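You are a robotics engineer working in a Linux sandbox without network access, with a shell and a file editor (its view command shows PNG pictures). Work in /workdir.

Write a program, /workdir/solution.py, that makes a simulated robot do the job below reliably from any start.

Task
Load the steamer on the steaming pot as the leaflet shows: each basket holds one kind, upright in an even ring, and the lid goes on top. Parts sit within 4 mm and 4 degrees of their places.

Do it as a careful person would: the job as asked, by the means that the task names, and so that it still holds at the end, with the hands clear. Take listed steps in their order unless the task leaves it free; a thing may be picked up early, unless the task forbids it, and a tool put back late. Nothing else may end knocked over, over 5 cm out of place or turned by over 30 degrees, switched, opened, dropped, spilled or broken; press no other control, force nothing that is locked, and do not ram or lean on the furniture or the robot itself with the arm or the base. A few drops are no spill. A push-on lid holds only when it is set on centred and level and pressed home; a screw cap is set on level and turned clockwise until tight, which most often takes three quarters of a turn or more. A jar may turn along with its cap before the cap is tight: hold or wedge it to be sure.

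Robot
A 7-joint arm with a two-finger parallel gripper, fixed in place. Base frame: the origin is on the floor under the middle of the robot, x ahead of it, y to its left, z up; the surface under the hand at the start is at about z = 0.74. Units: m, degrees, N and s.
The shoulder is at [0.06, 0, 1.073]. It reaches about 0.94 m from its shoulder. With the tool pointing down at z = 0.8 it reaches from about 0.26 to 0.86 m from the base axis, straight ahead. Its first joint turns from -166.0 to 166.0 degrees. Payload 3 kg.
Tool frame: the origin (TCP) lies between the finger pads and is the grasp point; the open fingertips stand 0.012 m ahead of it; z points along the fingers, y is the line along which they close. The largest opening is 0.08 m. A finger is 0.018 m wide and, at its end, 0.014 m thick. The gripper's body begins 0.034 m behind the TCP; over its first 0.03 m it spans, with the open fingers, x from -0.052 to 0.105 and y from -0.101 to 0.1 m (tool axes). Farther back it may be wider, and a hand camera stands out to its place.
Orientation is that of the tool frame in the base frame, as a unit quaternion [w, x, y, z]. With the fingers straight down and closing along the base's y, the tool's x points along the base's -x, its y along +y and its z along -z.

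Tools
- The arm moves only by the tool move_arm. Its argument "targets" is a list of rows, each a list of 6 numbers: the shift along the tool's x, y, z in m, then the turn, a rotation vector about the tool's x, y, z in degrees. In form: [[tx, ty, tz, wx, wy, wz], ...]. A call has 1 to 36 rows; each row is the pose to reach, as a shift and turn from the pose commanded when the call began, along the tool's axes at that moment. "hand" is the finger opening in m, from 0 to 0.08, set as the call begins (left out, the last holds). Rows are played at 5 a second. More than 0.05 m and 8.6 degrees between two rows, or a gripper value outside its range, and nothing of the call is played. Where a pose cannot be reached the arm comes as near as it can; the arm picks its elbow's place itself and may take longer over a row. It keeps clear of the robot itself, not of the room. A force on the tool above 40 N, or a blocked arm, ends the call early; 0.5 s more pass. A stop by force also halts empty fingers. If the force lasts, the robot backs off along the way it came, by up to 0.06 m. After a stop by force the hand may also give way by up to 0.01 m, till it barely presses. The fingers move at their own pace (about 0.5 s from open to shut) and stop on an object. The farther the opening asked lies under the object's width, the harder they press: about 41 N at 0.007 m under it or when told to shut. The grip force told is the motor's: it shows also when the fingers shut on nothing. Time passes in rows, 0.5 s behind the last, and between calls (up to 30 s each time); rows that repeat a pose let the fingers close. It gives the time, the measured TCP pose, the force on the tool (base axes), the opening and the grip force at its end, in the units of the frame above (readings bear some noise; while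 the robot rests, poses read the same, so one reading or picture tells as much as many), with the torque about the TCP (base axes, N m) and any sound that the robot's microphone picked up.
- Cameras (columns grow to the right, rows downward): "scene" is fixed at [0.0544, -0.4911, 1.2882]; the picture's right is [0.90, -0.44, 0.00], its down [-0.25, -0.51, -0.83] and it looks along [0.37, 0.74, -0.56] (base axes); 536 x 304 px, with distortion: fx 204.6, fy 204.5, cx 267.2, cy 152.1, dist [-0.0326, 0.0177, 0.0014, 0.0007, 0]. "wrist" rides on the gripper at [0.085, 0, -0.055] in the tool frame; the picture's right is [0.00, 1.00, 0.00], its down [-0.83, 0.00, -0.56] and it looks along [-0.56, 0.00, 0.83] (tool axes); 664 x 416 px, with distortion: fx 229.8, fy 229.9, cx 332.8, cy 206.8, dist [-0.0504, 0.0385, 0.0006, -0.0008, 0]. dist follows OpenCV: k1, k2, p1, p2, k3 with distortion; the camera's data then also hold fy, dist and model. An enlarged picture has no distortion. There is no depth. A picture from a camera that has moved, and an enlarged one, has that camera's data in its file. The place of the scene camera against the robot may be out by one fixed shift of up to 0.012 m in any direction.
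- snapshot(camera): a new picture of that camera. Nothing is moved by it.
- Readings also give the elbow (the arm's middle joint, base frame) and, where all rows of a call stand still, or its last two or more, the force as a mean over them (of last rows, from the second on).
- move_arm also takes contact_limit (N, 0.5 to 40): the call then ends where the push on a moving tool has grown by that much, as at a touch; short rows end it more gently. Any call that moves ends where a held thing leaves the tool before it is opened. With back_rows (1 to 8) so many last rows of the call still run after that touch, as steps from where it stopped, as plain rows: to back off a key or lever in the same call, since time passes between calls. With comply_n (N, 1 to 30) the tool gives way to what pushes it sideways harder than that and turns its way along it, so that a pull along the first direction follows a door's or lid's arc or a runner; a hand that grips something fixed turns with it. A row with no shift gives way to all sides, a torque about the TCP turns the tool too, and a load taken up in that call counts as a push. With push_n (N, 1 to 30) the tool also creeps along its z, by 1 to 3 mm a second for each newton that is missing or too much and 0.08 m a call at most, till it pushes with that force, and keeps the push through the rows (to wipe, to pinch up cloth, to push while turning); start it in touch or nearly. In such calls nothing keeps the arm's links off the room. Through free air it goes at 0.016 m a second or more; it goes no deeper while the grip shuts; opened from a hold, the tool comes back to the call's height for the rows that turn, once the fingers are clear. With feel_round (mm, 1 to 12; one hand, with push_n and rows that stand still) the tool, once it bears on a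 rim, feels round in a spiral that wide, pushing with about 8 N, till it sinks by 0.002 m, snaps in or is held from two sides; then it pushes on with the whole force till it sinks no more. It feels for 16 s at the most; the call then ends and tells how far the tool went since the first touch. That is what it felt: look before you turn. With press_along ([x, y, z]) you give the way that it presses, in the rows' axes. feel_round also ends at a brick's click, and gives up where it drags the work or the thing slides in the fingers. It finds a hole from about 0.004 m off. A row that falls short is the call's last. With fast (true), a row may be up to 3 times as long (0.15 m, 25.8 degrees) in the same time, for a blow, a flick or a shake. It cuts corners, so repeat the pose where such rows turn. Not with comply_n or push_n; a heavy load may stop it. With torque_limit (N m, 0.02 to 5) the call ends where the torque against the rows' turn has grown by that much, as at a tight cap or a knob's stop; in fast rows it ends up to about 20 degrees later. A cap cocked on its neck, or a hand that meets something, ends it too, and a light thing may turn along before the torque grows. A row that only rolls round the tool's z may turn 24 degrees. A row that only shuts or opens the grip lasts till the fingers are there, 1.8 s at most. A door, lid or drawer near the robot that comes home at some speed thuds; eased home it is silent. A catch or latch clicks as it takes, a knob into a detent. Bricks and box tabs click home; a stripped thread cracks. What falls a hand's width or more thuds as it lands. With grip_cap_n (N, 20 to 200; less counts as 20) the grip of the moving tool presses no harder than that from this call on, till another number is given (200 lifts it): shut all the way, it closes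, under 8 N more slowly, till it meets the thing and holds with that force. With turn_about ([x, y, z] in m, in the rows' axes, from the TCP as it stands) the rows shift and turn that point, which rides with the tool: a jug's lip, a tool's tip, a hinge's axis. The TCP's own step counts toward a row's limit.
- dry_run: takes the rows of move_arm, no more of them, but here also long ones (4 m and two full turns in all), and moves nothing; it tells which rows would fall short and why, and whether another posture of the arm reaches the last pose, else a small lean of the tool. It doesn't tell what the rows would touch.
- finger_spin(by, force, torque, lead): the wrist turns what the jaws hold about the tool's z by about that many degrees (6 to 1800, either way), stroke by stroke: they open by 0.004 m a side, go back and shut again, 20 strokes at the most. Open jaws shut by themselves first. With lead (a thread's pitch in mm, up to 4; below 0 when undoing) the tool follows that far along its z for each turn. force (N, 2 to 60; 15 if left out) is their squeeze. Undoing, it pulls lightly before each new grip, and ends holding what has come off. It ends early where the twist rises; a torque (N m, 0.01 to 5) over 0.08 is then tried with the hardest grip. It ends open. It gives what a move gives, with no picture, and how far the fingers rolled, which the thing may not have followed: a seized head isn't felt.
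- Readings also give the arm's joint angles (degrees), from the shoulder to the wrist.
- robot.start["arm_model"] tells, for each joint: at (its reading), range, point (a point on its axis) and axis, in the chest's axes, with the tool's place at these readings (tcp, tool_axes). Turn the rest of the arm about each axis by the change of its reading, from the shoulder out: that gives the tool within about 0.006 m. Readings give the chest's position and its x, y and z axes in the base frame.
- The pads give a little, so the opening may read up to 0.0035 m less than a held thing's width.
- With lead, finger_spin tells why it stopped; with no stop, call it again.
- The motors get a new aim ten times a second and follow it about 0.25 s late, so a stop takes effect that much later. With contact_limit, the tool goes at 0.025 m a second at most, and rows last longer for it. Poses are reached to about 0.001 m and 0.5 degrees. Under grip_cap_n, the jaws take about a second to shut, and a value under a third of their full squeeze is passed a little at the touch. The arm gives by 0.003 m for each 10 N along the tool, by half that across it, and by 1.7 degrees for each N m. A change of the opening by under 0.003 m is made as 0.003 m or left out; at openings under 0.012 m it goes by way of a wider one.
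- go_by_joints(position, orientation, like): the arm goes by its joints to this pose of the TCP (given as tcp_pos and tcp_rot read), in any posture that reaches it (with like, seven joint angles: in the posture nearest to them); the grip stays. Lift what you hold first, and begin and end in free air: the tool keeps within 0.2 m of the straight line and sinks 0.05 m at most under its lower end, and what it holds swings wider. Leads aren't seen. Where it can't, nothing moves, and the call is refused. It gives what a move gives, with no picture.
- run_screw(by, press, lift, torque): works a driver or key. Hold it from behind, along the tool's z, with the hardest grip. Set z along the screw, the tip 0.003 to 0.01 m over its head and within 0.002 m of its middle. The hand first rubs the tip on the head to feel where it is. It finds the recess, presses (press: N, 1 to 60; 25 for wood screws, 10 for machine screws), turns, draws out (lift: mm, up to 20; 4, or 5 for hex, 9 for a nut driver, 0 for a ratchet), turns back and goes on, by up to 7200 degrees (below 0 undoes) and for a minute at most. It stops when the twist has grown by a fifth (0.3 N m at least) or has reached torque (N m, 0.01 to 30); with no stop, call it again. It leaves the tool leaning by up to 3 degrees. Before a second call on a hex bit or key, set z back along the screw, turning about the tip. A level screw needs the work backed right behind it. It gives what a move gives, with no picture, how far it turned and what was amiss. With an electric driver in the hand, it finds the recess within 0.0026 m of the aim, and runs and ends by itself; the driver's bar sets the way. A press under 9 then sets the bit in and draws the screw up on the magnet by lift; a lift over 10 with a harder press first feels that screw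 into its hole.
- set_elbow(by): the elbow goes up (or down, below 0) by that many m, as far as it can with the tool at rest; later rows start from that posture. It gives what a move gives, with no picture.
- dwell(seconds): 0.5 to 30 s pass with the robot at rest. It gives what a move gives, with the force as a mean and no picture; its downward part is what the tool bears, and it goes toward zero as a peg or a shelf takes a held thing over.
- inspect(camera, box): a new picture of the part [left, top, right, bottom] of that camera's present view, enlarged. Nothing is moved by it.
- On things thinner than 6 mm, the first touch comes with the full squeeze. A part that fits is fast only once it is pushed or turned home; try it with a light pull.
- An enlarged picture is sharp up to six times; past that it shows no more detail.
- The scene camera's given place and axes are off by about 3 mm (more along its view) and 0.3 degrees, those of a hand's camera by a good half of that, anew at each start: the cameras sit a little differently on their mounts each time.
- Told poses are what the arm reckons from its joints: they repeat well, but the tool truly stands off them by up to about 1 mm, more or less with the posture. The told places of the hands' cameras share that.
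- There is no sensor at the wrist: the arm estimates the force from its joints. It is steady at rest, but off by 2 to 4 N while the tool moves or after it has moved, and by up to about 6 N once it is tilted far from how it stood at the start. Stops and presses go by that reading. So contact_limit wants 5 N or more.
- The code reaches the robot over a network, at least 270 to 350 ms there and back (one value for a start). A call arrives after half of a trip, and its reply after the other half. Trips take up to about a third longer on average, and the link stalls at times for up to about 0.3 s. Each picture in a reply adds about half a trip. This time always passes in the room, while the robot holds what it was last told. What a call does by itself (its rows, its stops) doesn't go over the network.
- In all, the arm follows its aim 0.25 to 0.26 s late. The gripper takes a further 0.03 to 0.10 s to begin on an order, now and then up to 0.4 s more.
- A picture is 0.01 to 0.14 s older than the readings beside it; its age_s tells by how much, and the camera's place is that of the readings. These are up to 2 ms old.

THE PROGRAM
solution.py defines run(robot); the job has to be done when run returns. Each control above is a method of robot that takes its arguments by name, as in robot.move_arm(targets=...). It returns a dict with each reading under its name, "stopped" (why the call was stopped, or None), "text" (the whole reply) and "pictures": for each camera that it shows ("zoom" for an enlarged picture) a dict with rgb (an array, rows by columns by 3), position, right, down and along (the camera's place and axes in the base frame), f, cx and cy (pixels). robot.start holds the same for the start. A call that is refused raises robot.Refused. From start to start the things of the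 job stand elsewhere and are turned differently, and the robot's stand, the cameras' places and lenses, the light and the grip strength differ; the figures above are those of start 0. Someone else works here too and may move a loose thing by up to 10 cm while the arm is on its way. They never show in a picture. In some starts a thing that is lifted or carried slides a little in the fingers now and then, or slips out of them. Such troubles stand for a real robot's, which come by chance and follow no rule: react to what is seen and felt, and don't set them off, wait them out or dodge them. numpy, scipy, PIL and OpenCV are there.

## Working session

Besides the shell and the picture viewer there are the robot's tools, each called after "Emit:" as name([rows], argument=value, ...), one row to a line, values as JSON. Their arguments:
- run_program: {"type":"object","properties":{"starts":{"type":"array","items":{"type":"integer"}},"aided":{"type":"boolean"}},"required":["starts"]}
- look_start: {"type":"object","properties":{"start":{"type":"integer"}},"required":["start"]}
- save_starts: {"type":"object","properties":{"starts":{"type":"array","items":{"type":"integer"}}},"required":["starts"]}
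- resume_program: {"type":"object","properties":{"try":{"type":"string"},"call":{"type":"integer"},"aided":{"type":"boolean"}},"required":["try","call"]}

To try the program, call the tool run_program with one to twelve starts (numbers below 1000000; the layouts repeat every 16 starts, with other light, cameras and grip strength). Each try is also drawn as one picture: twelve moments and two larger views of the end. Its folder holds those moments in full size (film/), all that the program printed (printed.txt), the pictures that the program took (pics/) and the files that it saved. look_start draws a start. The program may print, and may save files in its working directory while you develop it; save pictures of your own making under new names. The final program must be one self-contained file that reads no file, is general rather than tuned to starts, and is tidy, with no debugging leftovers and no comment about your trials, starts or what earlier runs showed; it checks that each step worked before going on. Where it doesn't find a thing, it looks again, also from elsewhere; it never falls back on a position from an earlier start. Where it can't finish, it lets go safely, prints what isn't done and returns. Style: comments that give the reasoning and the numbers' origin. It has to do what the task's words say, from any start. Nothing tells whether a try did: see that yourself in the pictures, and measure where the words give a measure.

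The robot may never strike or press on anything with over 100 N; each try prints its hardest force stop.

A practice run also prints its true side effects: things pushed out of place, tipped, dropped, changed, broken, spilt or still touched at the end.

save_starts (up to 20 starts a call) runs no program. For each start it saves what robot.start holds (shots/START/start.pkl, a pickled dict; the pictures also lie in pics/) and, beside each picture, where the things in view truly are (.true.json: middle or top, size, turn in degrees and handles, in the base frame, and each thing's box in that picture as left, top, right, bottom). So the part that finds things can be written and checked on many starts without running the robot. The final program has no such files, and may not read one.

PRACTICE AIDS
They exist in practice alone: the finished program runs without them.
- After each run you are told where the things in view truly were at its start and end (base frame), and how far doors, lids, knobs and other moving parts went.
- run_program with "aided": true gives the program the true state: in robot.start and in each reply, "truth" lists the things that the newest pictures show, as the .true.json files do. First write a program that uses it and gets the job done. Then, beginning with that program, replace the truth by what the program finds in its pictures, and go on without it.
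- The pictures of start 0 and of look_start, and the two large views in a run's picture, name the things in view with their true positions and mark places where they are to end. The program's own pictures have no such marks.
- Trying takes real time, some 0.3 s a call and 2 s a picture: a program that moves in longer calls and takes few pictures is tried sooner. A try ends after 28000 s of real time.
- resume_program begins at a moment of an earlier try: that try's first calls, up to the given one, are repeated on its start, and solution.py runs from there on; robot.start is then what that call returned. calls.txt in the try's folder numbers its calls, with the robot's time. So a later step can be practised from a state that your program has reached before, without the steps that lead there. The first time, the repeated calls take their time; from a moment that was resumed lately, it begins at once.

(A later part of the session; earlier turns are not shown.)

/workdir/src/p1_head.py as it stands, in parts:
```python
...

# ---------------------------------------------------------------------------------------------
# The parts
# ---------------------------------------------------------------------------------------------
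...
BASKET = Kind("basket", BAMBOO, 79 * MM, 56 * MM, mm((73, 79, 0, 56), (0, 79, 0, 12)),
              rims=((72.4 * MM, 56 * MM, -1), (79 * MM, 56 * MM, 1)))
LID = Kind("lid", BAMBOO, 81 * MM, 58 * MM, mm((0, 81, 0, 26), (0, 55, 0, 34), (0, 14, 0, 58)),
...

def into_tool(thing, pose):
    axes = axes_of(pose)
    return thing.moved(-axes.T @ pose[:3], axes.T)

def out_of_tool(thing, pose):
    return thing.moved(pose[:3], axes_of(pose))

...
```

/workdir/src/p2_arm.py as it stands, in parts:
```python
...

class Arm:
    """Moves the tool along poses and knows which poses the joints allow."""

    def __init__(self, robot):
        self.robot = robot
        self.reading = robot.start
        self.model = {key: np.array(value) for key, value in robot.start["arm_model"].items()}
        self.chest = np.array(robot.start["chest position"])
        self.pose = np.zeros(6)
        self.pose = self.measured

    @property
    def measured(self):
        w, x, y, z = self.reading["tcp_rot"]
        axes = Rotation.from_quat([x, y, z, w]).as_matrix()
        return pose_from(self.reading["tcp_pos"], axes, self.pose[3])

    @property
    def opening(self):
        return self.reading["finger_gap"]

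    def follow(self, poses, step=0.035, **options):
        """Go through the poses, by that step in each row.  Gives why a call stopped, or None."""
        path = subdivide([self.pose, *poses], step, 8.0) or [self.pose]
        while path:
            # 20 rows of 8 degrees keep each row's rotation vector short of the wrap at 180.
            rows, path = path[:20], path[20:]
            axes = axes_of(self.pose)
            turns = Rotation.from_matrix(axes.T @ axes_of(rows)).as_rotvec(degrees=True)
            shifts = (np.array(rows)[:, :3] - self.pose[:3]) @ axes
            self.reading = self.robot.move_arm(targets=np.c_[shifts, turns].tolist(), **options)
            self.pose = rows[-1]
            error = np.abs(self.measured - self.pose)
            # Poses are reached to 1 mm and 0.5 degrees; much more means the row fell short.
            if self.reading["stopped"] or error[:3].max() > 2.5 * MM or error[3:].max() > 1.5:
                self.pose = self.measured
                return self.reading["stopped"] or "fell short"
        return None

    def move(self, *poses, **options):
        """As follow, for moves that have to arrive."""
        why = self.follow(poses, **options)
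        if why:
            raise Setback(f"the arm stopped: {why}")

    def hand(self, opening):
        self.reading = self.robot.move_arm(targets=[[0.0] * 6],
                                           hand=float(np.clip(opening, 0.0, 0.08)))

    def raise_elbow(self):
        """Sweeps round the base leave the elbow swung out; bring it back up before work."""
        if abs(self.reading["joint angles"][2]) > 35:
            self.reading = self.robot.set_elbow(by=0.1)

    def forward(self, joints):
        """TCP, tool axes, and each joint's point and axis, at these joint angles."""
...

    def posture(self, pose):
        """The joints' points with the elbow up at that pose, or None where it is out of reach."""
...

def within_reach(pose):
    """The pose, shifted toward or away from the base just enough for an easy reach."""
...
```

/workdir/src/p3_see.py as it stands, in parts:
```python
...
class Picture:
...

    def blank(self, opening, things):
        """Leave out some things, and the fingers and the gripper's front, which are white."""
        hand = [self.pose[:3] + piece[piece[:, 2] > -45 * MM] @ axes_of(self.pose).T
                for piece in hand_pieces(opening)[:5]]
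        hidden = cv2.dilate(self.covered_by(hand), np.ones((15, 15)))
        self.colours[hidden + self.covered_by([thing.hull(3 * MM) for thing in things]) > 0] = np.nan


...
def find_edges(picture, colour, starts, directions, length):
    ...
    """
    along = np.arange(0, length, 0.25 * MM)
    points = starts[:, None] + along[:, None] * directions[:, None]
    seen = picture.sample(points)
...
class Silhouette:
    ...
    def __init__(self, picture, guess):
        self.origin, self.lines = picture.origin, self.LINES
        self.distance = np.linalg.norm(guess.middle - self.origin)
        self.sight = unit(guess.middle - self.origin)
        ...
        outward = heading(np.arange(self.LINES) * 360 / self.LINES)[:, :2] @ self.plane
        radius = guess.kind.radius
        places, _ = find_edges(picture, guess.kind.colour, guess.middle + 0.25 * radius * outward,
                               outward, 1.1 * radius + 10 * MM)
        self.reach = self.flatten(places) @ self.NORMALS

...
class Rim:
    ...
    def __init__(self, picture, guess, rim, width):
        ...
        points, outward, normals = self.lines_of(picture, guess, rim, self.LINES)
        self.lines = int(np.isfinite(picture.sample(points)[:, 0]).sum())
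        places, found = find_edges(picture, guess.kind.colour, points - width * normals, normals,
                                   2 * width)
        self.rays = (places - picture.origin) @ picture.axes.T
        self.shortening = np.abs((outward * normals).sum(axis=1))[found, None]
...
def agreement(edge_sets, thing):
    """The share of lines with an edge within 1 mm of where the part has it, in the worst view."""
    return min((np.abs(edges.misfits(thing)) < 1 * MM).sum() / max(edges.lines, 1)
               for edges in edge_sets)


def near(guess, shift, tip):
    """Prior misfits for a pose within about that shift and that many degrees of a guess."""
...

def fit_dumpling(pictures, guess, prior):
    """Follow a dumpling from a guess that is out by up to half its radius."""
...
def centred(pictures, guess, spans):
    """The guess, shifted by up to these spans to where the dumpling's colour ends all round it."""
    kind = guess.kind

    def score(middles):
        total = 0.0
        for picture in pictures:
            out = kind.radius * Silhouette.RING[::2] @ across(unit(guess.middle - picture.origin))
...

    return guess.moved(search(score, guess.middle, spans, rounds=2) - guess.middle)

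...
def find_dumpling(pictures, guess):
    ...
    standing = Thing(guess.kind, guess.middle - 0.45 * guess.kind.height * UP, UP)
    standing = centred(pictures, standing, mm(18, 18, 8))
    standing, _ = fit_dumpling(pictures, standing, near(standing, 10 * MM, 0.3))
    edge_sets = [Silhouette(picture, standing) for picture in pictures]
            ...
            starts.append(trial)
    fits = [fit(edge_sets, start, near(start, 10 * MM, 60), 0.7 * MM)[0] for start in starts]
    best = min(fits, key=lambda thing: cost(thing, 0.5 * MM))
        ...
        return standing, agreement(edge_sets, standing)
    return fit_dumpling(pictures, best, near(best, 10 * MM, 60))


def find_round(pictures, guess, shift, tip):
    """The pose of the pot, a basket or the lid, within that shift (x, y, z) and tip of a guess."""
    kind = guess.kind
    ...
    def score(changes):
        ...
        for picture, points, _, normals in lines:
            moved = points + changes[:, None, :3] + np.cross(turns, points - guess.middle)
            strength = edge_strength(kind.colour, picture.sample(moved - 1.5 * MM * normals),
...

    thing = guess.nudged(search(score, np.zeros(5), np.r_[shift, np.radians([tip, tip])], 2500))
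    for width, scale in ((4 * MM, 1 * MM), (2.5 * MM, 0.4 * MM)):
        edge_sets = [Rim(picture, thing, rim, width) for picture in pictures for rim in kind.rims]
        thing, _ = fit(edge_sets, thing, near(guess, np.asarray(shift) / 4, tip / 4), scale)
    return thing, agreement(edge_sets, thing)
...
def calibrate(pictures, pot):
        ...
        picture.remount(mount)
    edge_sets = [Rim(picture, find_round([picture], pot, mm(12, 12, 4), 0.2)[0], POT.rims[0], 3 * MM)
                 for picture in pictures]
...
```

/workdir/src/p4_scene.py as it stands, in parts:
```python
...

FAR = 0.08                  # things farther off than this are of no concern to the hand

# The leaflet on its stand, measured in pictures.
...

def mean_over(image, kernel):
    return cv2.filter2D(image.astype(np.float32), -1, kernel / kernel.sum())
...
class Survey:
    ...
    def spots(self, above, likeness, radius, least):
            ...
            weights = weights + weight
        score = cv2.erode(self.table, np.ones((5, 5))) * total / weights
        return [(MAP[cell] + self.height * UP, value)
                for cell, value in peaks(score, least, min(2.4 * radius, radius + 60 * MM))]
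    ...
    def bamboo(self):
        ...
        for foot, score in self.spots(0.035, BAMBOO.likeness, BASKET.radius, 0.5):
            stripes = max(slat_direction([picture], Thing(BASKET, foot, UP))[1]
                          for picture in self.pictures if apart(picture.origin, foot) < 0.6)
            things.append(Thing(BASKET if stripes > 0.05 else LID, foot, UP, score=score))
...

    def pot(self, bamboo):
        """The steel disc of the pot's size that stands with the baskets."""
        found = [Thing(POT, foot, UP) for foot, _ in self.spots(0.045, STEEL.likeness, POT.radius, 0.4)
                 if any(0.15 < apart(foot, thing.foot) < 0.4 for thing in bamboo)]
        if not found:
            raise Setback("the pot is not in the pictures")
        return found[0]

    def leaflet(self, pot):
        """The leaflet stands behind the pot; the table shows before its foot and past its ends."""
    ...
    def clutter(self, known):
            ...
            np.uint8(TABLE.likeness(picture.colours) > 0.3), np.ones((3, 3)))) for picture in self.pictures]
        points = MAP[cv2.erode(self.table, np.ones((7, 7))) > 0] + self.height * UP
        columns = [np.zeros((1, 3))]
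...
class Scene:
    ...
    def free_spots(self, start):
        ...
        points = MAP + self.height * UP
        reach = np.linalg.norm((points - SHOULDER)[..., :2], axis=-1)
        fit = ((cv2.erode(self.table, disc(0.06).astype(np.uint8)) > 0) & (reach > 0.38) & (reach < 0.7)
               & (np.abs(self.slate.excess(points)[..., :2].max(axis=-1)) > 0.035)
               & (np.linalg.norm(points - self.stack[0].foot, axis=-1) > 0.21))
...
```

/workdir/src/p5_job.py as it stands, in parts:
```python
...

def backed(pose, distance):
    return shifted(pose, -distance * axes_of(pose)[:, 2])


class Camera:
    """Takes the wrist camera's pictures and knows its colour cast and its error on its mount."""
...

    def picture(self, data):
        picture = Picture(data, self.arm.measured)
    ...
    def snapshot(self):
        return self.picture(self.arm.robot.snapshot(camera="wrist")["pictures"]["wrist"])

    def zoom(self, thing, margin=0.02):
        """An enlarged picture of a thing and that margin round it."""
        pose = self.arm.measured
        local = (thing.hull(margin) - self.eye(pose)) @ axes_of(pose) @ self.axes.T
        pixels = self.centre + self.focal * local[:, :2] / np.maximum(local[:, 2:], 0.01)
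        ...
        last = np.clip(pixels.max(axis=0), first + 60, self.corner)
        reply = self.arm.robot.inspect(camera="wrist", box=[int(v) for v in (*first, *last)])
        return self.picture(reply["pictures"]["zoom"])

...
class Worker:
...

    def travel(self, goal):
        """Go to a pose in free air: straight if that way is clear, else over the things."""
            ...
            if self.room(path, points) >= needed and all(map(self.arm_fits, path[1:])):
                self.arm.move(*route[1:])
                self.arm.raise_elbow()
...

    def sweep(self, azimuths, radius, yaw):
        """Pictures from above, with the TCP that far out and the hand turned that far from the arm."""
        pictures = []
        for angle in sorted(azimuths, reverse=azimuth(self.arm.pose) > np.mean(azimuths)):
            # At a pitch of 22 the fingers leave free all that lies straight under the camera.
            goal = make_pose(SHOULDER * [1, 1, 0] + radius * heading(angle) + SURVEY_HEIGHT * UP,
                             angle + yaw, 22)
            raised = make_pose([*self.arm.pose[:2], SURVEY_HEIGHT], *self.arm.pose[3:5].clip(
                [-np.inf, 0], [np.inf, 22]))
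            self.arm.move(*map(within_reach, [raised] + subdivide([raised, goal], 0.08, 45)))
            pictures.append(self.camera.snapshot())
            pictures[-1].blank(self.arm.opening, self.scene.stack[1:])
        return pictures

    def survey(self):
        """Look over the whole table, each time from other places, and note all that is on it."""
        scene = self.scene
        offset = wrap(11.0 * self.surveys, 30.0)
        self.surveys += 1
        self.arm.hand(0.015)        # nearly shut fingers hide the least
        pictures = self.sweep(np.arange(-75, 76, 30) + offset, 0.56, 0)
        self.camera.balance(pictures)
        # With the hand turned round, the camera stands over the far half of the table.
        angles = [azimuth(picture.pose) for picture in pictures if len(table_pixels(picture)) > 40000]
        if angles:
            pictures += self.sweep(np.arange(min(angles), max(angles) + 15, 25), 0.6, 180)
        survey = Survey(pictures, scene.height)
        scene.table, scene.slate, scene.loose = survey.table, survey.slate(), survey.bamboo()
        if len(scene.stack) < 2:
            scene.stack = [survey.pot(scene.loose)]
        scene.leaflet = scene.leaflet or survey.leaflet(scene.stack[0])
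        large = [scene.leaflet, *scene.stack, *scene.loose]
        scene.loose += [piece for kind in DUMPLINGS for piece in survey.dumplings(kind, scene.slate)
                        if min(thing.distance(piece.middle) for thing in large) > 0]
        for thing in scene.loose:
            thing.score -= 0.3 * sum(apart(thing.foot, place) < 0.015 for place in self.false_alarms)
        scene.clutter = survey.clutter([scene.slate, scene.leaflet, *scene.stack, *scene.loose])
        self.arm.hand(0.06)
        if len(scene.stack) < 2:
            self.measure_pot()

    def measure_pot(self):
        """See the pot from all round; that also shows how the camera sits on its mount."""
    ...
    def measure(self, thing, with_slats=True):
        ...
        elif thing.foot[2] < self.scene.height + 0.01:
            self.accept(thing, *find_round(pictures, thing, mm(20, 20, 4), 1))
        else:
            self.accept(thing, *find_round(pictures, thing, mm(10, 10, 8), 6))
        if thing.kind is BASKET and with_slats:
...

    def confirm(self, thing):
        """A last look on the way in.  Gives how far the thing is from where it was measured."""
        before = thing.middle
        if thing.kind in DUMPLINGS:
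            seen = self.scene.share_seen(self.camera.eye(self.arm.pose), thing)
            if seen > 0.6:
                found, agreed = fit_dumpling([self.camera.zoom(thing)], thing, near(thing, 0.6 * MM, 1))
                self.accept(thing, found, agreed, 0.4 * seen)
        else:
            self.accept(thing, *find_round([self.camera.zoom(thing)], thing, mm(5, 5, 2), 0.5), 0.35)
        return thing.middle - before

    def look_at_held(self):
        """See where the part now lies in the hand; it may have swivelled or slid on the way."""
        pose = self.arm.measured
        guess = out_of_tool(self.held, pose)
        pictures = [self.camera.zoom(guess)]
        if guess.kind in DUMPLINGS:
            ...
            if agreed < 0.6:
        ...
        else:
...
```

View /workdir/work/a.png

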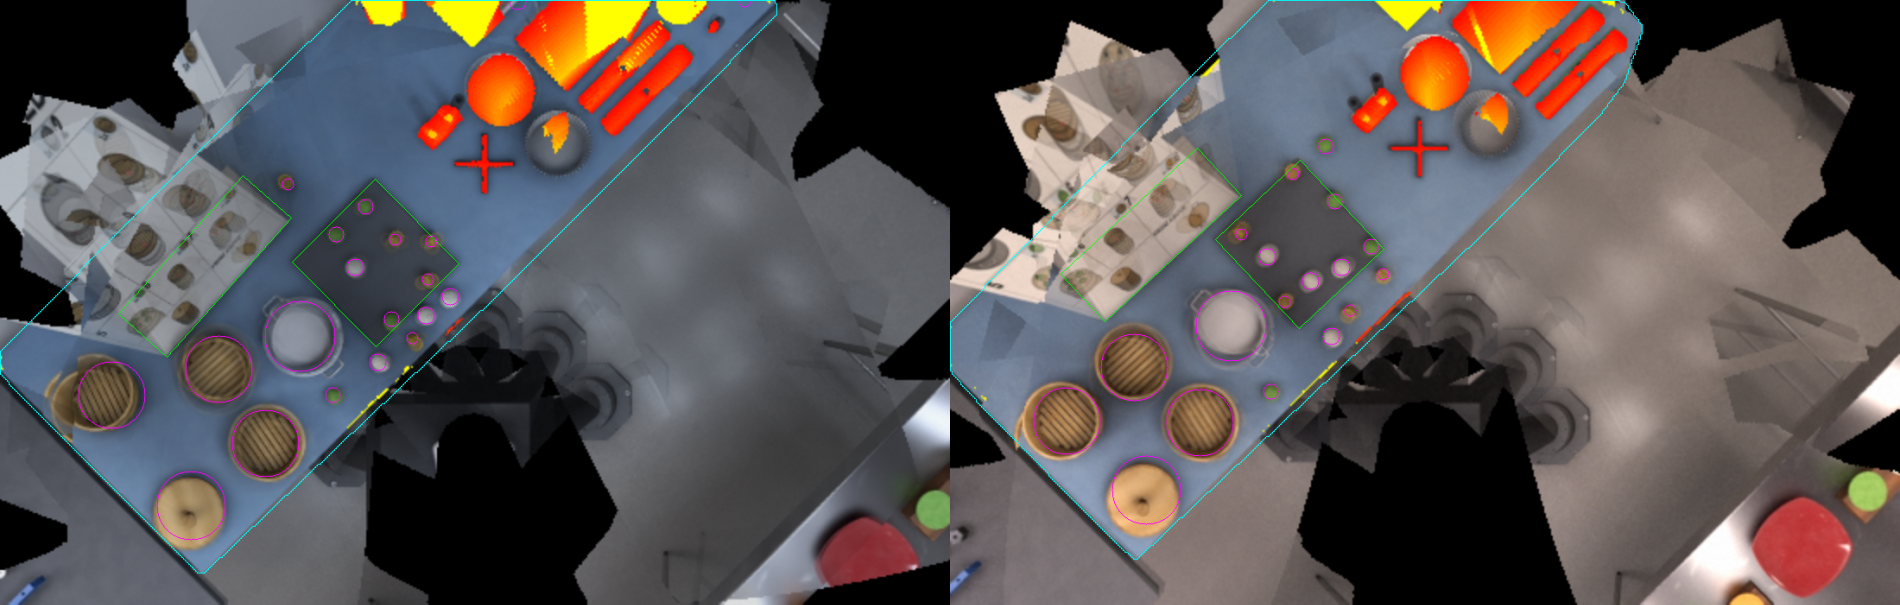

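```bash
cd /workdir && cat > work/ed.py <<'EOF'
def sub(path,old,new,count=1):
    path='/workdir/src/'+path if not path.startswith('work') else '/workdir/'+path
    s=open(path).read()
    assert s.count(old)>=1,('missing',old[:70])
    assert count!=1 or s.count(old)==1,('many',old[:70])
    open(path,'w').write(s.replace(old,new))
def between(path,start,end,new):
    path='/workdir/src/'+path
    s=open(path).read(); i=s.index(start); j=s.index(end,i) if end else len(s)
    open(path,'w').write(s[:i]+new+s[j:])
H,A,S,C,J='p1_head.py','p2_arm.py','p3_see.py','p4_scene.py','p5_job.py'
EOF
cat > work/e1.py <<'EOF'
exec(open('/workdir/work/ed.py').read())
sub(H,"rims=((72.4 * MM, 56 * MM, -1)","rims=((72.8 * MM, 56 * MM, -1)")
sub(H,'''    return thing.moved(-axes.T @ pose[:3], axes.T)''','''    return replace(thing.moved(-axes.T @ pose[:3], axes.T), turn=thing.turn - pose[3])''')
sub(H,'''    return thing.moved(pose[:3], axes_of(pose))''','''    return replace(thing.moved(pose[:3], axes_of(pose)), turn=thing.turn + pose[3])


def leeway(x, y, z, axes=np.eye(3)):
    """Three spans, given in mm, as vectors along these axes."""
    return mm(x, y, z)[:, None] * axes.T''')
between(A,'class Arm:','    def hand(self, opening):','''class Arm:
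    """Moves the tool along poses and knows which poses the joints allow."""

    def __init__(self, robot):
        self.robot = robot
        self.model = {key: np.array(value) for key, value in robot.start["arm_model"].items()}
        self.chest = np.array(robot.start["chest position"])
        self.note(robot.start, 0.0)

    def note(self, reading, near_yaw=None):
        """Keep a reading.  Each move is reckoned from the measured pose, so errors do not add up."""
        w, x, y, z = reading["tcp_rot"]
        self.pose = pose_from(reading["tcp_pos"], Rotation.from_quat([x, y, z, w]).as_matrix(),
                              self.pose[3] if near_yaw is None else near_yaw)
        self.reading, self.opening = reading, reading["finger_gap"]

    @property
    def holding(self):
        """Fingers that stop at a set opening press only if something is there; fingers told to
        shut press anyway, but a basket's wall keeps them 5 mm apart."""
        return self.reading["grip_force"] > 0.5 and self.opening > 2.5 * MM

    def follow(self, poses, step=0.035, **options):
        """Go through the poses, by that step in each row.  Gives why a call stopped, or None."""
        path = subdivide([self.pose, *poses], step, 7.0) or [self.pose]
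        alarms = 0
        while path:
            # 22 rows of 7 degrees keep each row's rotation vector short of the wrap at 180.
            rows, start = np.array(path[:22]), self.pose
            axes = axes_of(start)
            turns = Rotation.from_matrix(axes.T @ axes_of(rows)).as_rotvec(degrees=True)
            targets = np.c_[(rows[:, :3] - start[:3]) @ axes, turns]
            self.note(self.robot.move_arm(targets=targets.tolist(), **options), rows[len(rows) // 2, 3])
            # Poses are reached to 1 mm and 0.5 degrees, and a long way adds up to 1 per cent.
            errors = np.linalg.norm((rows - self.pose) / [MM, MM, MM, 0.5, 0.5, 0.5], axis=1)
            stopped = self.reading["stopped"]
            if stopped and "left the tool" in stopped and self.holding and alarms < 3:
                # A grip as light as a dumpling's can seem lost for a moment.
                alarms += 1
                path = subdivide([self.pose, *path[errors.argmin():]], step, 7.0) or [self.pose]
            elif stopped or errors[-1] > 4 + 10 * np.linalg.norm(targets[-1, :3]) + len(rows) / 10:
                return stopped or "it fell short"
            else:
                path = path[len(rows):]
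        return None

    def swing(self, pose):
        """Go to a pose in free air by the joints, which also brings the elbow back up."""
        x, y, z, w = Rotation.from_matrix(axes_of(pose)).as_quat()
        self.note(self.robot.go_by_joints(position=pose[:3].tolist(), orientation=[w, x, y, z],
                                          like=self.joints_for(pose).tolist()), pose[3])
        if self.reading["stopped"]:
            raise Setback(f"the arm stopped: {self.reading['stopped']}")

''')
between(A,'    def hand(self, opening):','    def forward(','''    def hand(self, opening):
        self.note(self.robot.move_arm(targets=[[0.0] * 6], hand=float(np.clip(opening, 0.0, 0.08))))

    def raise_elbow(self):
        """Turns about the base leave the elbow swung out; bring it back up before work."""
        if abs(self.reading["joint angles"][2]) > 30:
            self.note(self.robot.set_elbow(by=0.1))

''')
between(A,'    def posture(self, pose):','def within_reach','''    def joints_for(self, pose):
        """Joint angles with the elbow up that bring the tool to that pose, or as near as can be."""
        goal = axes_of(pose)
        facing = azimuth(pose[:3] - WRIST_BACK * goal[:, 2])
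        joints = np.array([facing, 15.0, 0.0, 120.0, 0.0, 45.0, facing - pose[3]])
        mobility = np.array([1.0, 1.0, 0.15, 1.0, 1.0, 1.0, 1.0])     # the elbow swings last
        for _ in range(25):
            tcp, axes, points, joint_axes = self.forward(joints)
            error = np.r_[pose[:3] - tcp, 0.3 * Rotation.from_matrix(goal @ axes.T).as_rotvec()]
            if np.abs(error).max() < 0.5 * MM:
                break
            slope = np.vstack([np.cross(joint_axes, tcp - points).T, 0.3 * joint_axes.T]) * mobility
            step = mobility * (slope.T @ np.linalg.solve(slope @ slope.T + 2e-4 * np.eye(6), error))
            joints = joints + np.degrees(step) * min(1.0, 0.5 / np.abs(step).max())
        return joints

    def posture(self, pose):
        """The joints' points at that pose, or None where it is out of reach."""
        if np.linalg.norm(backed(pose, WRIST_BACK)[:3] - SHOULDER) > WRIST_REACH[1] + WRIST_SIDE:
            return None
        joints, limits = self.joints_for(pose), self.model["range"]
        tcp, _, points, _ = self.forward(joints)
        free = np.minimum(joints - limits[:, 0], limits[:, 1] - joints)
        allowed = (np.linalg.norm(tcp - pose[:3]) < 1 * MM
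                   and WRIST_REACH[0] < np.linalg.norm(points[5] - SHOULDER) < WRIST_REACH[1]
                   and free[3] > 1.5 and np.delete(free, 3).min() > 8 and abs(joints[4]) < 110)
        return points if allowed else None


''')
sub(H,'''def into_tool(thing, pose):''','''def backed(pose, distance):
    return shifted(pose, -distance * axes_of(pose)[:, 2])


def into_tool(thing, pose):''')
sub(J,'''def backed(pose, distance):
    return shifted(pose, -distance * axes_of(pose)[:, 2])


''','')
# seeing
sub(S,'''    def blank(self, opening, things):
        """Leave out some things, and the fingers and the gripper's front, which are white."""
        hand = [self.pose[:3] + piece[piece[:, 2] > -45 * MM] @ axes_of(self.pose).T
                for piece in hand_pieces(opening)[:5]]
        hidden = cv2.dilate(self.covered_by(hand), np.ones((15, 15)))
        self.colours[hidden + self.covered_by([thing.hull(3 * MM) for thing in things]) > 0] = np.nan
''','''    def blank(self, hulls, margin=0):
        """Leave out what these bodies cover, and so many pixels round it."""
        hidden = cv2.dilate(self.covered_by(hulls), np.ones((2 * margin + 1,) * 2))
        self.colours[hidden > 0] = np.nan
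''')
sub(S,'''        self.origin, self.lines = picture.origin, self.LINES
''','''        self.origin = picture.origin
''')
sub(S,'''        radius = guess.kind.radius
        places, _''','''        radius = guess.kind.radius
        outward = outward[np.isfinite(picture.sample(guess.middle + radius * outward)[:, 0])]
        self.lines = max(len(outward), self.LINES // 3)
        places, _''')
sub(S,'''        self.lines = int(np.isfinite(picture.sample(points)[:, 0]).sum())
        places, found = find_edges(picture, guess.kind.colour, points - width * normals, normals,
                                   2 * width)
''','''        shown = np.isfinite(picture.sample(points)[:, 0])
        points, outward, normals = points[shown], outward[shown], normals[shown]
        self.lines = max(len(points), self.LINES // 5)
        places, found = find_edges(picture, guess.kind.colour, points - width * normals, normals,
                                   2 * width)
''')
sub(S,"/ max(edges.lines, 1)\n               for edges in edge_sets)","/ edges.lines for edges in edge_sets)")
sub(S,'''    along = np.arange(0, length, 0.25 * MM)
''','''    if not len(starts):
        return np.zeros((0, 3, 3)), np.zeros(0, bool)
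    along = np.arange(0, length, 0.25 * MM)
''')
between(S,'def near(guess','def fit_dumpling','''def near(guess, spans, tip):
    """Prior misfits for a pose within about that leeway and that many degrees of a guess."""
    measure = np.linalg.inv(spans)
    return lambda thing: np.r_[(thing.middle - guess.middle) @ measure,
                               (thing.axis - guess.axis) / np.radians(tip)]


''')
sub(S,'''    """The guess, shifted by up to these spans to where the dumpling's colour ends all round it."""
    kind = guess.kind

    def score(middles):
        total = 0.0
''','''    """The guess, shifted within that leeway to where the dumpling's colour ends all round it."""
    kind = guess.kind

    def score(shares):
        middles, total = guess.middle + shares @ spans, 0.0
''')
sub(S,"    return guess.moved(search(score, guess.middle, spans, rounds=2) - guess.middle)","    return guess.moved(search(score, np.zeros(3), np.ones(3), rounds=2) @ spans)")
sub(S,'''    standing = centred(pictures, standing, mm(18, 18, 8))
    standing, _ = fit_dumpling(pictures, standing, near(standing, 10 * MM, 0.3))''','''    standing, loosely = centred(pictures, standing, leeway(18, 18, 8)), leeway(10, 10, 10)
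    standing, _ = fit_dumpling(pictures, standing, near(standing, loosely, 0.3))''')
sub(S,"near(start, 10 * MM, 60)","near(start, loosely, 60)")
sub(S,"near(best, 10 * MM, 60)","near(best, loosely, 60)")
sub(S,'''def find_round(pictures, guess, shift, tip):
    """The pose of the pot, a basket or the lid, within that shift (x, y, z) and tip of a guess."""''','''def find_round(pictures, guess, spans, tip):
    """The pose of the pot, a basket or the lid, within that leeway and that tip of a guess."""''')
sub(S,"points + changes[:, None, :3] + np.cross","points + changes[:, None, :3] @ spans + np.cross")
sub(S,"    thing = guess.nudged(search(score, np.zeros(5), np.r_[shift, np.radians([tip, tip])], 2500))","""    change = search(score, np.zeros(5), [1, 1, 1, *np.radians([tip, tip])], 2500)
    thing = guess.nudged(np.r_[change[:3] @ spans, change[3:]])""")
sub(S,"near(guess, np.asarray(shift) / 4, tip / 4)","near(guess, spans / 4, tip / 4)")
sub(S,"find_round([picture], pot, mm(12, 12, 4), 0.2)","find_round([picture], pot, leeway(15, 15, 4), 0.2)")
# scene
sub(C,"        score = cv2.erode(self.table, np.ones((5, 5))) * total / weights\n","        score = cv2.erode(self.table, np.ones((5, 5))) * (MAP_REACH < 1.0) * total / weights\n")
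sub(C,"\nFAR = 0.08 ","MAP_REACH = np.linalg.norm((MAP - SHOULDER)[..., :2], axis=-1)\n\nFAR = 0.08 ")
sub(C,'''        reach = np.linalg.norm((points - SHOULDER)[..., :2], axis=-1)
        fit = ((cv2.erode(self.table, disc(0.06).astype(np.uint8)) > 0) & (reach > 0.38) & (reach < 0.7)
''','''        fit = (inside(self.table, 0.07) & (MAP_REACH > 0.38) & (MAP_REACH < 0.7)
''')
sub(C,'''def mean_over(''','''def inside(mask, margin):
    return cv2.erode(mask, disc(margin).astype(np.uint8)) > 0


def mean_over(''')
sub(C,"        points = MAP[cv2.erode(self.table, np.ones((7, 7))) > 0] + self.height * UP","        # The table's blue side makes its outline up to 30 mm too wide.\n        points = MAP[inside(self.table, 0.045)] + self.height * UP")
sub(C,'''            stripes = max(slat_direction([picture], Thing(BASKET, foot, UP))[1]
                          for picture in self.pictures if apart(picture.origin, foot) < 0.6)''','''            stripes = max(slat_direction([picture], Thing(BASKET, foot, UP))[1]
                          for picture in sorted(self.pictures, key=lambda p: apart(p.origin, foot))[:5])''')
between(C,'    def pot(self, bamboo):','    def leaflet(','''    def pot(self, bamboo):
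        """The steel disc of the pot's size that stands with the baskets, if there is one."""
        for foot, _ in self.spots(0.045, STEEL.likeness, POT.radius, 0.4):
            if any(0.15 < apart(foot, thing.foot) < 0.4 for thing in bamboo):
                return Thing(POT, foot, UP)
        return None

''')
# camera and worker
between(J,'    def picture(self, data):','    def zoom(','''    def picture(self, reply, name):
        """The picture in a reply, without the fingers and the gripper's front."""
        self.arm.note(reply)
        picture = Picture(reply["pictures"][name], self.arm.pose)
        picture.remount(self.mount)
        picture.colours -= self.cast
        # The fingers are taken 2 mm farther in, where they squeeze what they hold out of shape.
        picture.blank([picture.pose[:3] + piece[piece[:, 2] > -45 * MM] @ axes_of(picture.pose).T
                       for piece in hand_pieces(self.arm.opening - 4 * MM)[:5]], 7)
        return picture

    def snapshot(self):
        return self.picture(self.arm.robot.snapshot(camera="wrist"), "wrist")

''')
sub(J,'''        pose = self.arm.measured
        local =''','''        pose = self.arm.pose
        local =''')
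sub(J,'''        reply = self.arm.robot.inspect(camera="wrist", box=[int(v) for v in (*first, *last)])
        return self.picture(reply["pictures"]["zoom"])''','''        box = [int(value) for value in (*first, *last)]
        return self.picture(self.arm.robot.inspect(camera="wrist", box=box), "zoom")''')
sub(J,'''    def travel(self, goal):''','''    def move(self, *poses, **options):
        """A move that has to arrive, and with the held part."""
        why = self.arm.follow(poses, **options)
        if self.held and not self.arm.holding:
            name, self.held = self.held.kind.name, None
            raise Setback(f"the {name} slipped out of the fingers")
        if why:
            raise Setback(f"the arm stopped: {why}")

    def travel(self, goal):''')
sub(J,"                self.arm.move(*route[1:])","                self.move(*route[1:])")
between(J,'    def sweep(self','    def measure_pot(','''    def sweep(self, azimuths, radius, yaw):
        """Pictures from above, with the TCP that far out and the hand turned that far from the arm."""
        pictures = []
        for angle in sorted(azimuths, reverse=azimuth(self.arm.pose) > np.mean(azimuths)):
            # At a pitch of 22 the fingers leave free all that lies straight under the camera.
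            self.arm.swing(within_reach(make_pose(
                SHOULDER * [1, 1, 0] + radius * heading(angle) + SURVEY_HEIGHT * UP, angle + yaw, 22)))
            pictures.append(self.camera.snapshot())
            pictures[-1].blank([thing.hull(3 * MM) for thing in self.scene.stack[1:]])
        return pictures

    def rise(self):
        """Take the hand up to where it clears everything."""
        pose = self.arm.pose
        self.move(*map(within_reach, subdivide(
            [pose, make_pose([*pose[:2], SURVEY_HEIGHT], pose[3])], 0.05, 45)))

    def survey(self):
        """Look over the whole table, each time from other places, and note all that is on it."""
        scene = self.scene
        offset = wrap(11.0 * self.surveys, 30.0)
        self.surveys += 1
        self.rise()
        self.arm.hand(0.015)        # nearly shut fingers hide the least
        pictures = self.sweep(np.arange(-90, 91, 30) + offset, 0.56, 0)
        self.camera.balance(pictures)
        # With the hand turned round, the camera stands over the far half of the table.
        angles = [azimuth(picture.pose) for picture in pictures if len(table_pixels(picture)) > 40000]
        if angles:
            pictures += self.sweep(np.arange(min(angles), max(angles) + 15, 25), 0.6, 180)
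        survey = Survey(pictures, scene.height)
        scene.table, scene.slate, bamboo = survey.table, survey.slate(), survey.bamboo()
        open_pot = survey.pot(bamboo) if len(scene.stack) < 2 else None
        if open_pot:
            scene.stack = [open_pot]
        elif not scene.stack:
            raise Setback("the pot is not in the pictures")
        scene.leaflet = scene.leaflet or survey.leaflet(scene.stack[0])
        scene.loose = [thing for thing in bamboo if apart(thing.foot, scene.stack[0].foot) > 0.12]
        large = [scene.leaflet, *scene.stack, *scene.loose]
        scene.loose += [piece for kind in DUMPLINGS for piece in survey.dumplings(kind, scene.slate)
                        if min(thing.distance(piece.middle) for thing in large) > 0]
        for thing in scene.loose:
            thing.score -= 0.3 * sum(apart(thing.foot, place) < 0.015 for place in self.false_alarms)
        scene.clutter = survey.clutter([scene.slate, scene.leaflet, *scene.stack, *scene.loose])
        self.arm.hand(0.06)
        if open_pot:
            self.measure_pot()

''')
sub(J,"find_round(pictures, thing, mm(20, 20, 4), 1)","find_round(pictures, thing, leeway(35, 35, 3), 1)")
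sub(J,"find_round(pictures, thing, mm(10, 10, 8), 6)","find_round(pictures, thing, leeway(12, 12, 8), 7)")
between(J,'    def confirm(self','# ---------------------------------------------------------------------------------------------\n# The job','''    def confirm(self, thing):
        """A last look on the way in: someone may have moved the thing since it was measured."""
        if thing.kind in DUMPLINGS:
            seen = self.scene.share_seen(self.camera.eye(self.arm.pose), thing)
            if seen < 0.6:
                return
            found, agreed = fit_dumpling([self.camera.zoom(thing)], thing,
                                         near(thing, leeway(1, 1, 0.5), 2))
        else:
            seen = 1.0
            found, agreed = find_round([self.camera.zoom(thing)], thing, leeway(4, 4, 2), 1)
        if agreed < 0.4 * seen or apart(found.middle, thing.middle) > 4 * MM:
            raise Setback(f"the {thing.kind.name} is not where it was")

    def look_at_held(self):
        """See where the part now lies in the hand.  One picture tells little along its line of
        sight, so the part is taken to lie as it was gripped unless that does not suit the picture."""
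        pictures = [self.camera.zoom(out_of_tool(self.held, self.arm.pose))]
        pose, axes = self.arm.pose, axes_of(self.arm.pose)
        guess = out_of_tool(self.held, pose)
        if guess.kind is BASKET:
            # Closing on the curved wall swivels a basket about the grip; its slats show how far.
            swivel = wrap(slat_direction(pictures, guess)[0] - guess.turn, 180)
            guess = out_of_tool(self.held, pose + [0, 0, 0, swivel, 0, 0])
        if guess.kind in DUMPLINGS:
            found, agreed = fit_dumpling(pictures, guess, near(guess, leeway(0.1, 0.1, 0.3, axes), 1))
        else:
            found, agreed = find_round(pictures, guess, leeway(1.5, 1, 4, axes), 2.5)
        if agreed < 0.7:
            slid = leeway(8, 1, 12, axes)
            other, better = (fit_dumpling(pictures, centred(pictures, guess, slid), near(guess, slid / 4, 10))
                             if guess.kind in DUMPLINGS else find_round(pictures, guess, slid, 10))
            if better > agreed + 0.15:
                found, agreed = other, better
        if agreed < 0.35:
            raise Setback(f"the {guess.kind.name} does not show in the hand")
        if found.kind is BASKET:
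            found.turn = slat_direction(pictures, found)[0]
        self.held = into_tool(found, pose)
        return found

    # -- gripping ------------------------------------------------------------------------------

    def close_on(self, kind):
        """A dumpling is pressed by about 1 N for each mm, but the jaws' own play is worth as much:
        where the grip comes out too light, close again, tighter."""
        for tighter in mm(0, 1.5, 3):
            self.arm.hand(kind.grip - tighter)
            if self.arm.reading["grip_force"] > 2.0:
                return
            self.arm.hand(kind.grip + 6 * MM)
        raise Setback(f"the fingers missed the {kind.name}")

    def take(self, thing, grip, opening):
        """Come in along the fingers, looking again on the way, close on the thing and lift it."""
        arm = self.arm
        arm.hand(opening)
        self.travel(backed(grip, APPROACH))
        self.confirm(thing)
        self.move(grip, step=0.01, contact_limit=10)
        self.confirm(thing)
        self.close_on(thing.kind)
        self.held, self.source = into_tool(thing, arm.pose), arm.pose
        if thing.kind in DUMPLINGS:     # closing centres it between the pads
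            self.held.foot[1] -= self.held.middle[1]
        self.scene.remove(thing)
        self.move(backed(arm.pose, APPROACH), step=0.015)

    def let_go(self, pose, opening):
        """Lower the held part to a pose of the tool, open and leave.  Gives the part as it was left."""
        self.move(backed(pose, 0.012), step=0.01, contact_limit=10)
        # A touch in the last stretch is the part meeting what it is to stand on.
        self.arm.follow([pose], step=0.004, contact_limit=8)
        thing, self.held = out_of_tool(self.held, self.arm.pose), None
        self.arm.hand(opening)
        self.move(backed(self.arm.pose, APPROACH), step=0.015)
        return thing


''')
sub(J,"self.seating_pose(part, self.arm.measured,","self.seating_pose(part, self.arm.pose,")
sub(J,"        self.arm.move(shifted(pose, 0.02 * UP))","        self.move(shifted(pose, 0.02 * UP))")
sub(J,'''        part = min(spare, key=lambda thing: apart(thing.foot, seat.foot)) if len(spare) == left else replace(seat)
''','''        if len(spare) < left:
            spare = [replace(seat)]
            scene.loose += spare
        part = min(spare, key=lambda thing: apart(thing.foot, seat.foot))
''')
between(J,'    def free_hand(self):','    def steps(','''    def free_hand(self):
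        """Draw back, and put down whatever the hand still holds."""
        arm = self.arm
        if not self.held:
            arm.hand(max(arm.opening, 0.02))
        arm.follow([within_reach(backed(arm.pose, 0.6 * APPROACH))], step=0.015)
        if self.held and self.held.kind in DUMPLINGS:
            self.set_aside()
        elif self.held:
            self.travel(backed(self.source, APPROACH))
            self.let_go(self.source, arm.opening + 0.025)

''')
sub(J,'''            if not surveyed:
                job.free_hand()
                job.survey()''','''            if not surveyed:
                if setbacks:
                    job.free_hand()
                job.survey()''')
sub(J,"        except Setback as why:","        except (Setback, robot.Refused) as why:")
sub(J,"contextlib.suppress(Setback)","contextlib.suppress(Setback, robot.Refused)")
D='work/dev.py'
sub(D,"_say(' confirm',r*1e3,'ag %.2f'%_state['ag']))","_say(' confirm','ag %.2f'%_state['ag']))")
sub(D,"_p(s.measured)","_p(s.pose)")
sub(D,"repr(s.reading['text'][:420])","_tail(s.reading['text'])")
sub(D,"def _fol(","def _tail(t): return repr('|'.join(l for l in t.split('\\n')[8:] if not l.startswith(('joints allow','chest','elbow','joint angles')))[:300])\ndef _fol(")
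sub(D,"s.camera.mount[:3]*1e3","s.camera.mount*1e3")
sub(D,"'mid',s.held.middle*1e3,'J'","'Fs',_state.pop('Fs',''),'mid',s.held.middle*1e3,'J'")
sub(D,"            if r.get('truth')","            if n=='move_arm' and k.get('hand',1)<.0375 and r['grip_force']>.15: _state.setdefault('Fs',[]).append(r['grip_force'])\n            if r.get('stopped'): _say('stopped',r['stopped'][:60],'F',r['grip_force'],'gap',r['finger_gap'])\n            if r.get('truth')")
EOF
python3 work/e1.py && grep -n "measured\b" src/*.py | grep -v '"""\|#' ; grep -n "arm.move" src/*.py; sh work/mk.sh; python3 - <<'EOF'
import pickle
d=pickle.load(open('/workdir/shots/2/start.pkl','rb')); print(d['arm_model']['range'])
EOF
grep -h -i -A3 "inspect\|dict_keys" runs/003_start1/printed.txt | cut -c1-400 | head
```

```text
src/p1_head.py:8:is measured before it is gripped, again in the hand just above its place, and again once it is
src/p1_head.py:292:    residuals(x) gives the measured misfits (softened beyond scale) and the prior ones (not
src/p1_head.py:296:        measured, prior = residuals(x)
src/p1_head.py:297:        return np.r_[measured / scale, prior], len(measured)
1807 solution.py
[[-164.0, 164.0], [-99.0, 99.0], [-164.0, 164.0], [6.0, 174.0], [-164.0, 164.0], [-33.0, 179.0], [-209.0, 119.0]]
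dict_keys(['stopped', 'text', 'time', 'tcp_pos', 'tcp_rot', 'force', 'wrist_torque', 'finger_gap', 'grip_force', 'joint angles', 'elbow', "joints allow a turn about the tool's z of", 'chest position', 'chest axes', 'truth', 'pictures']) dict_keys([])
taken
1.51 times; it has an f, cx and cy of its own
{'position': array([0.4502, 0.09  , 1.063 ]), 'right': array([ 0.0021,  1.    , -0.001 ]), 'down': array([ 5.142e-01, -3.000e-04,  8.577e-01]), 'along': array([ 0.8577, -0.0023, -0.5142]), 'f': 347.3, 'cx': 335.7, 'cy': 225.8, 'age_s': 0.031, 'rgb': (415, 664, 3)}
```

```bash
cd /workdir && cut -c1-260 runs/003_start1/printed.txt | sed -n 1,60p; ls work/*.py | head -40; grep -n "inspect\|snapshot" work/*probe*.py work/s*.py 2>/dev/null | head
```

```text
time: 1.7
tcp_pos: [0.5504, 0.0905, 1.0497]
tcp_rot: [0.214, 0.0, 0.977, -0.001]
force: [0.6, 0.3, 0.8]
wrist_torque: [0.28, 0.14, 0.02]
finger_gap: 0.0799
grip_force: 0.1
joint angles: [24.0, -16.0, -14.0, 147.4, -19.1, 24.9, 25.4]
elbow: [0.059, -0.0222, 1.3991]
joints allow a turn about the tool's z of: [150.0, -260.0]
chest position: [-0.0001, 0.0001, 1.073]
chest axes: [[1.0, 0.0, 0.0], [0.0, 1.0, 0.0], [0.0, 0.0, 1.0]]
dict_keys(['stopped', 'text', 'time', 'tcp_pos', 'tcp_rot', 'force', 'wrist_torque', 'finger_gap', 'grip_force', 'joint angles', 'elbow', "joints allow a turn about the tool's z of", 'chest position', 'chest axes', 'truth', 'pictures']) dict_keys([])
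taken
1.51 times; it has an f, cx and cy of its own
{'position': array([0.4502, 0.09  , 1.063 ]), 'right': array([ 0.0021,  1.    , -0.001 ]), 'down': array([ 5.142e-01, -3.000e-04,  8.577e-01]), 'along': array([ 0.8577, -0.0023, -0.5142]), 'f': 347.3, 'cx': 335.7, 'cy': 225.8, 'age_s': 0.031, 'rgb': (415, 664,
3.40 times; it has an f, cx and cy of its own
{'position': array([0.4502, 0.09  , 1.063 ]), 'right': array([ 2.1e-03,  1.0e+00, -9.0e-04]), 'down': array([ 5.143e-01, -3.000e-04,  8.577e-01]), 'along': array([ 0.8577, -0.0024, -0.5143]), 'f': 780.8, 'cx': 513.9, 'cy': 437.9, 'age_s': 0.043, 'rgb': (415, 6
3.39 times; it has an f, cx and cy of its own
{'position': array([0.4502, 0.09  , 1.063 ]), 'right': array([ 0.0021,  1.    , -0.001 ]), 'down': array([ 5.143e-01, -3.000e-04,  8.577e-01]), 'along': array([ 0.8577, -0.0024, -0.5143]), 'f': 779.6, 'cx': 168.6, 'cy': 437.8, 'age_s': 0.041, 'rgb': (415, 664,
3.42 times; it has an f, cx and cy of its own
{'position': array([0.4502, 0.09  , 1.063 ]), 'right': array([ 2.1e-03,  1.0e+00, -9.0e-04]), 'down': array([ 5.143e-01, -3.000e-04,  8.577e-01]), 'along': array([ 0.8577, -0.0024, -0.5143]), 'f': 785.2, 'cx': 514.7, 'cy': 92.6, 'age_s': 0.03, 'rgb': (415, 664
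3.41 times; it has an f, cx and cy of its own
{'position': array([0.4502, 0.09  , 1.063 ]), 'right': array([ 2.1e-03,  1.0e+00, -9.0e-04]), 'down': array([ 5.143e-01, -3.000e-04,  8.577e-01]), 'along': array([ 0.8577, -0.0023, -0.5143]), 'f': 784.6, 'cx': 168.1, 'cy': 92.6, 'age_s': 0.018, 'rgb': (415, 66
work/collect.py
work/dev.py
work/e1.py
work/ed.py
work/h.py
work/lib0.py
work/mont.py
work/pv.py
work/r.py
work/show.py
work/t1.py
work/t10.py
work/t11.py
work/t12.py
work/t2.py
work/t3.py
work/t4.py
work/t5.py
work/t6.py
work/t7.py
work/t8.py
work/t9.py
work/vis0.py
```

```bash
cd /workdir && cat > work/e2.py <<'EOF'
exec(open('/workdir/work/ed.py').read())
between(J,'    def picture(self, reply, name):','        picture.remount(self.mount)','''    def picture(self, data):
        """A picture without the fingers and the gripper's front."""
        # The camera's place tells where the arm has settled since its last reading.
        tool = np.array([data["right"], data["down"], data["along"]]).T @ self.axes
        self.arm.pose = pose_from(data["position"] - tool @ self.place, tool, self.arm.pose[3])
        picture = Picture(data, self.arm.pose)
''')
sub(J,'''snapshot(camera="wrist"), "wrist")''','''snapshot(camera="wrist")["pictures"]["wrist"])''')
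sub(J,'''box=box), "zoom")''','''box=box)["pictures"]["zoom"])''')
sub(A,'''            self.note(self.robot.move_arm(targets=targets.tolist(), **options), rows[len(rows) // 2, 3])
''','''            self.note(self.robot.move_arm(targets=targets.tolist(), **options))
''')
EOF
python3 work/e2.py; sh work/mk.sh
```

```text
1809 solution.py
```

Emit:
run_program(starts=[2,4], aided=true)

```text
start 2: the program ran to its end; ended at 2976 s after 1566 calls; force stops 0; side effects: st jade3 on the floor; st jade0 broken; st jade1 broken; st jade3 broken; picture: runs/012_start2/film.png
truly, at the start (base frame, m): steaming pot middle [0.346, 0.449, 0.77], turned -43.0 degrees; bamboo basket middle [0.253, 0.666, 0.768], turned -48.0 degrees; white bun middle [0.319, 0.217, 0.756], turned -160.0 degrees; white bun middle [0.449, 0.265, 0.766], turned -85.0 degrees; white bun middle [0.506, 0.362, 0.766], turned 23.0 degrees; white bun middle [0.481, 0.193, 0.766], turned -109.0 degrees; bamboo basket middle [0.131, 0.816, 0.768], turned 42.0 degrees; round green dumpling middle [0.633, 0.206, 0.764], turned -104.0 degrees; round green dumpling middle [0.189, 0.358, 0.754], turned 44.0 degrees; round green dumpling middle [0.76, 0.226, 0.754], turned -146.0 degrees; round green dumpling middle [0.528, 0.124, 0.764], turned 60.0 degrees; bamboo basket middle [0.126, 0.517, 0.768], turned 32.0 degrees; open yellow dumpling middle [0.556, 0.424, 0.765], turned -90.0 degrees; open yellow dumpling middle [0.402, 0.326, 0.765], turned -84.0 degrees; open yellow dumpling middle [0.694, 0.302, 0.765], turned 57.0 degrees; open yellow dumpling middle [0.378, 0.179, 0.755], turned 156.0 degrees
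truly, at the end (base frame, m): steaming pot middle [0.346, 0.449, 0.77], turned -43.0 degrees; bamboo basket middle [0.345, 0.449, 0.868], turned -42.0 degrees; white bun middle [0.387, 0.451, 0.82], turned -73.0 degrees; bamboo basket middle [0.131, 0.816, 0.768], turned 42.0 degrees; round green dumpling middle [0.095, 0.725, 0.754], turned 140.0 degrees; round green dumpling middle [0.071, 0.745, 0.756], turned -49.0 degrees; round green dumpling middle [0.76, 0.226, 0.754], turned -146.0 degrees; round green dumpling middle [-0.748, 0.589, 0.011], turned -134.0 degrees; bamboo basket middle [0.346, 0.449, 0.82], turned -43.0 degrees; open yellow dumpling middle [0.556, 0.424, 0.765], turned -90.0 degrees; open yellow dumpling middle [0.552, 0.272, 0.765], turned -76.0 degrees; open yellow dumpling middle [0.694, 0.302, 0.765], turned 57.0 degrees; open yellow dumpling middle [0.378, 0.179, 0.755], turned 156.0 degrees; open yellow dumpling middle [0.464, 0.1, 0.755], turned -49.0 degrees; bamboo lid middle [-0.049, 0.649, 0.769], turned -52.0 degrees
At the ring of 4 white buns: the white bun is not where it was; looking again.
At the ring of 4 white buns: a white bun is missing; looking again.
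At the ring of 4 white buns: the hand has no room at a white bun; looking again.
At the ring of 4 white buns: the hand has no room at a white bun; looking again.
At the ring of 4 green dumplings: the green dumpling slipped out of the fingers; looking again.
At the ring of 4 green dumplings: the green dumpling slipped out of the fingers; looking again.
At the ring of 4 green dumplings: the green dumpling slipped out of the fingers; looking again.
At the ring of 4 green dumplings: the green dumpling slipped out of the fingers; looking again.
At the ring of 4 green dumplings: the green dumpling slipped out of the fingers; looking again.
At the ring of 4 green dumplings: the green dumpling slipped out of the fingers; looking again.
At the ring of 4 green dumplings: the green dumpling slipped out of the fingers; looking again.
At the ring of 4 green dumplings: the green dumpling slipped out of the fingers; looking again.
At the ring of 4 green dumplings: the green dumpling slipped out of the fingers; looking again.
At the ring of 4 green dumplings: the hand has no room at a green dumpling; looking again.
At the ring of 4 green dumplings: the hand has no room at a green dumpling; looking again.
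At the ring of 4 green dumplings: the hand has no room at a green dumpling; looking again.
Not done: the ring of 4 green dumplings, basket 3, the ring of 5 yellow dumplings, the lid.
real 2297

start 4: the program ran to its end; ended at 6778 s after 3744 calls; force stops 0; side effects: none; picture: runs/012_start4/film.png
truly, at the start (base frame, m): steaming pot middle [0.321, 0.399, 0.77], turned -46.0 degrees; bamboo basket middle [0.243, 0.593, 0.768], turned -48.0 degrees; white bun middle [0.48, 0.275, 0.766], turned -102.0 degrees; white bun middle [0.41, 0.057, 0.756], turned -23.0 degrees; white bun middle [0.261, 0.219, 0.756], turned -43.0 degrees; white bun middle [0.37, 0.112, 0.756], turned -57.0 degrees; bamboo basket middle [0.181, 0.852, 0.768], turned 25.0 degrees; round green dumpling middle [0.62, 0.252, 0.764], turned 94.0 degrees; round green dumpling middle [0.556, 0.318, 0.764], turned 80.0 degrees; round green dumpling middle [0.358, 0.192, 0.764], turned -138.0 degrees; round green dumpling middle [0.182, 0.324, 0.754], turned -52.0 degrees; bamboo basket middle [0.075, 0.482, 0.768], turned 34.0 degrees; open yellow dumpling middle [0.673, 0.434, 0.755], turned 30.0 degrees; open yellow dumpling middle [0.452, 0.108, 0.765], turned -50.0 degrees; open yellow dumpling middle [0.543, 0.184, 0.765], turned 170.0 degrees; open yellow dumpling middle [0.313, 0.141, 0.755], turned 67.0 degrees
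truly, at the end (base frame, m): steaming pot middle [0.321, 0.399, 0.77], turned -46.0 degrees; bamboo basket middle [0.321, 0.4, 0.82], turned -45.0 degrees; white bun middle [0.361, 0.4, 0.82], turned -112.0 degrees; white bun middle [0.321, 0.358, 0.82], turned 56.0 degrees; white bun middle [0.321, 0.441, 0.82], turned -66.0 degrees; white bun middle [0.279, 0.4, 0.82], turned -91.0 degrees; bamboo basket middle [0.181, 0.852, 0.768], turned 25.0 degrees; round green dumpling middle [0.62, 0.252, 0.764], turned 94.0 degrees; round green dumpling middle [0.556, 0.318, 0.764], turned 80.0 degrees; round green dumpling middle [0.322, 0.442, 0.867], turned -46.0 degrees; round green dumpling middle [0.363, 0.399, 0.867], turned 107.0 degrees; bamboo basket middle [0.321, 0.4, 0.868], turned -46.0 degrees; open yellow dumpling middle [0.673, 0.434, 0.755], turned 30.0 degrees; open yellow dumpling middle [0.452, 0.108, 0.765], turned -50.0 degrees; open yellow dumpling middle [0.543, 0.184, 0.765], turned 170.0 degrees; open yellow dumpling middle [0.313, 0.141, 0.755], turned 67.0 degrees
At the ring of 4 white buns: the white bun slipped out of the fingers; looking again.
At the ring of 4 white buns: the ring of white buns is not even; looking again.
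At the ring of 4 green dumplings: the green dumpling slipped out of the fingers; looking again.
At the ring of 4 green dumplings: the ring of green dumplings is not even; looking again.
At the ring of 4 green dumplings: the ring of green dumplings is not even; looking again.
At the ring of 4 green dumplings: the ring of green dumplings is not even; looking again.
At the ring of 4 green dumplings: the ring of green dumplings is not even; looking again.
At the ring of 4 green dumplings: the ring of green dumplings is not even; looking again.
At the ring of 4 green dumplings: the ring of green dumplings is not even; looking again.
At the ring of 4 green dumplings: the ring of green dumplings is not even; looking again.
At the ring of 4 green dumplings: the green dumpling slipped out of the fingers; looking again.
At the ring of 4 green dumplings: the green dumpling slipped out of the fingers; looking again.
At the ring of 4 green dumplings: the ring of green dumplings is not even; looking again.
At the ring of 4 green dumplings: the hand has no room at a green dumpling; looking again.
At the ring of 4 green dumplings: the fingers missed the green dumpling; looking again.
At the ring of 4 green dumplings: the hand has no room at a green dumpling; looking again.
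Not done: the ring of 4 green dumplings, basket 3, the ring of 5 yellow dumplings, the lid.
real 5359
```

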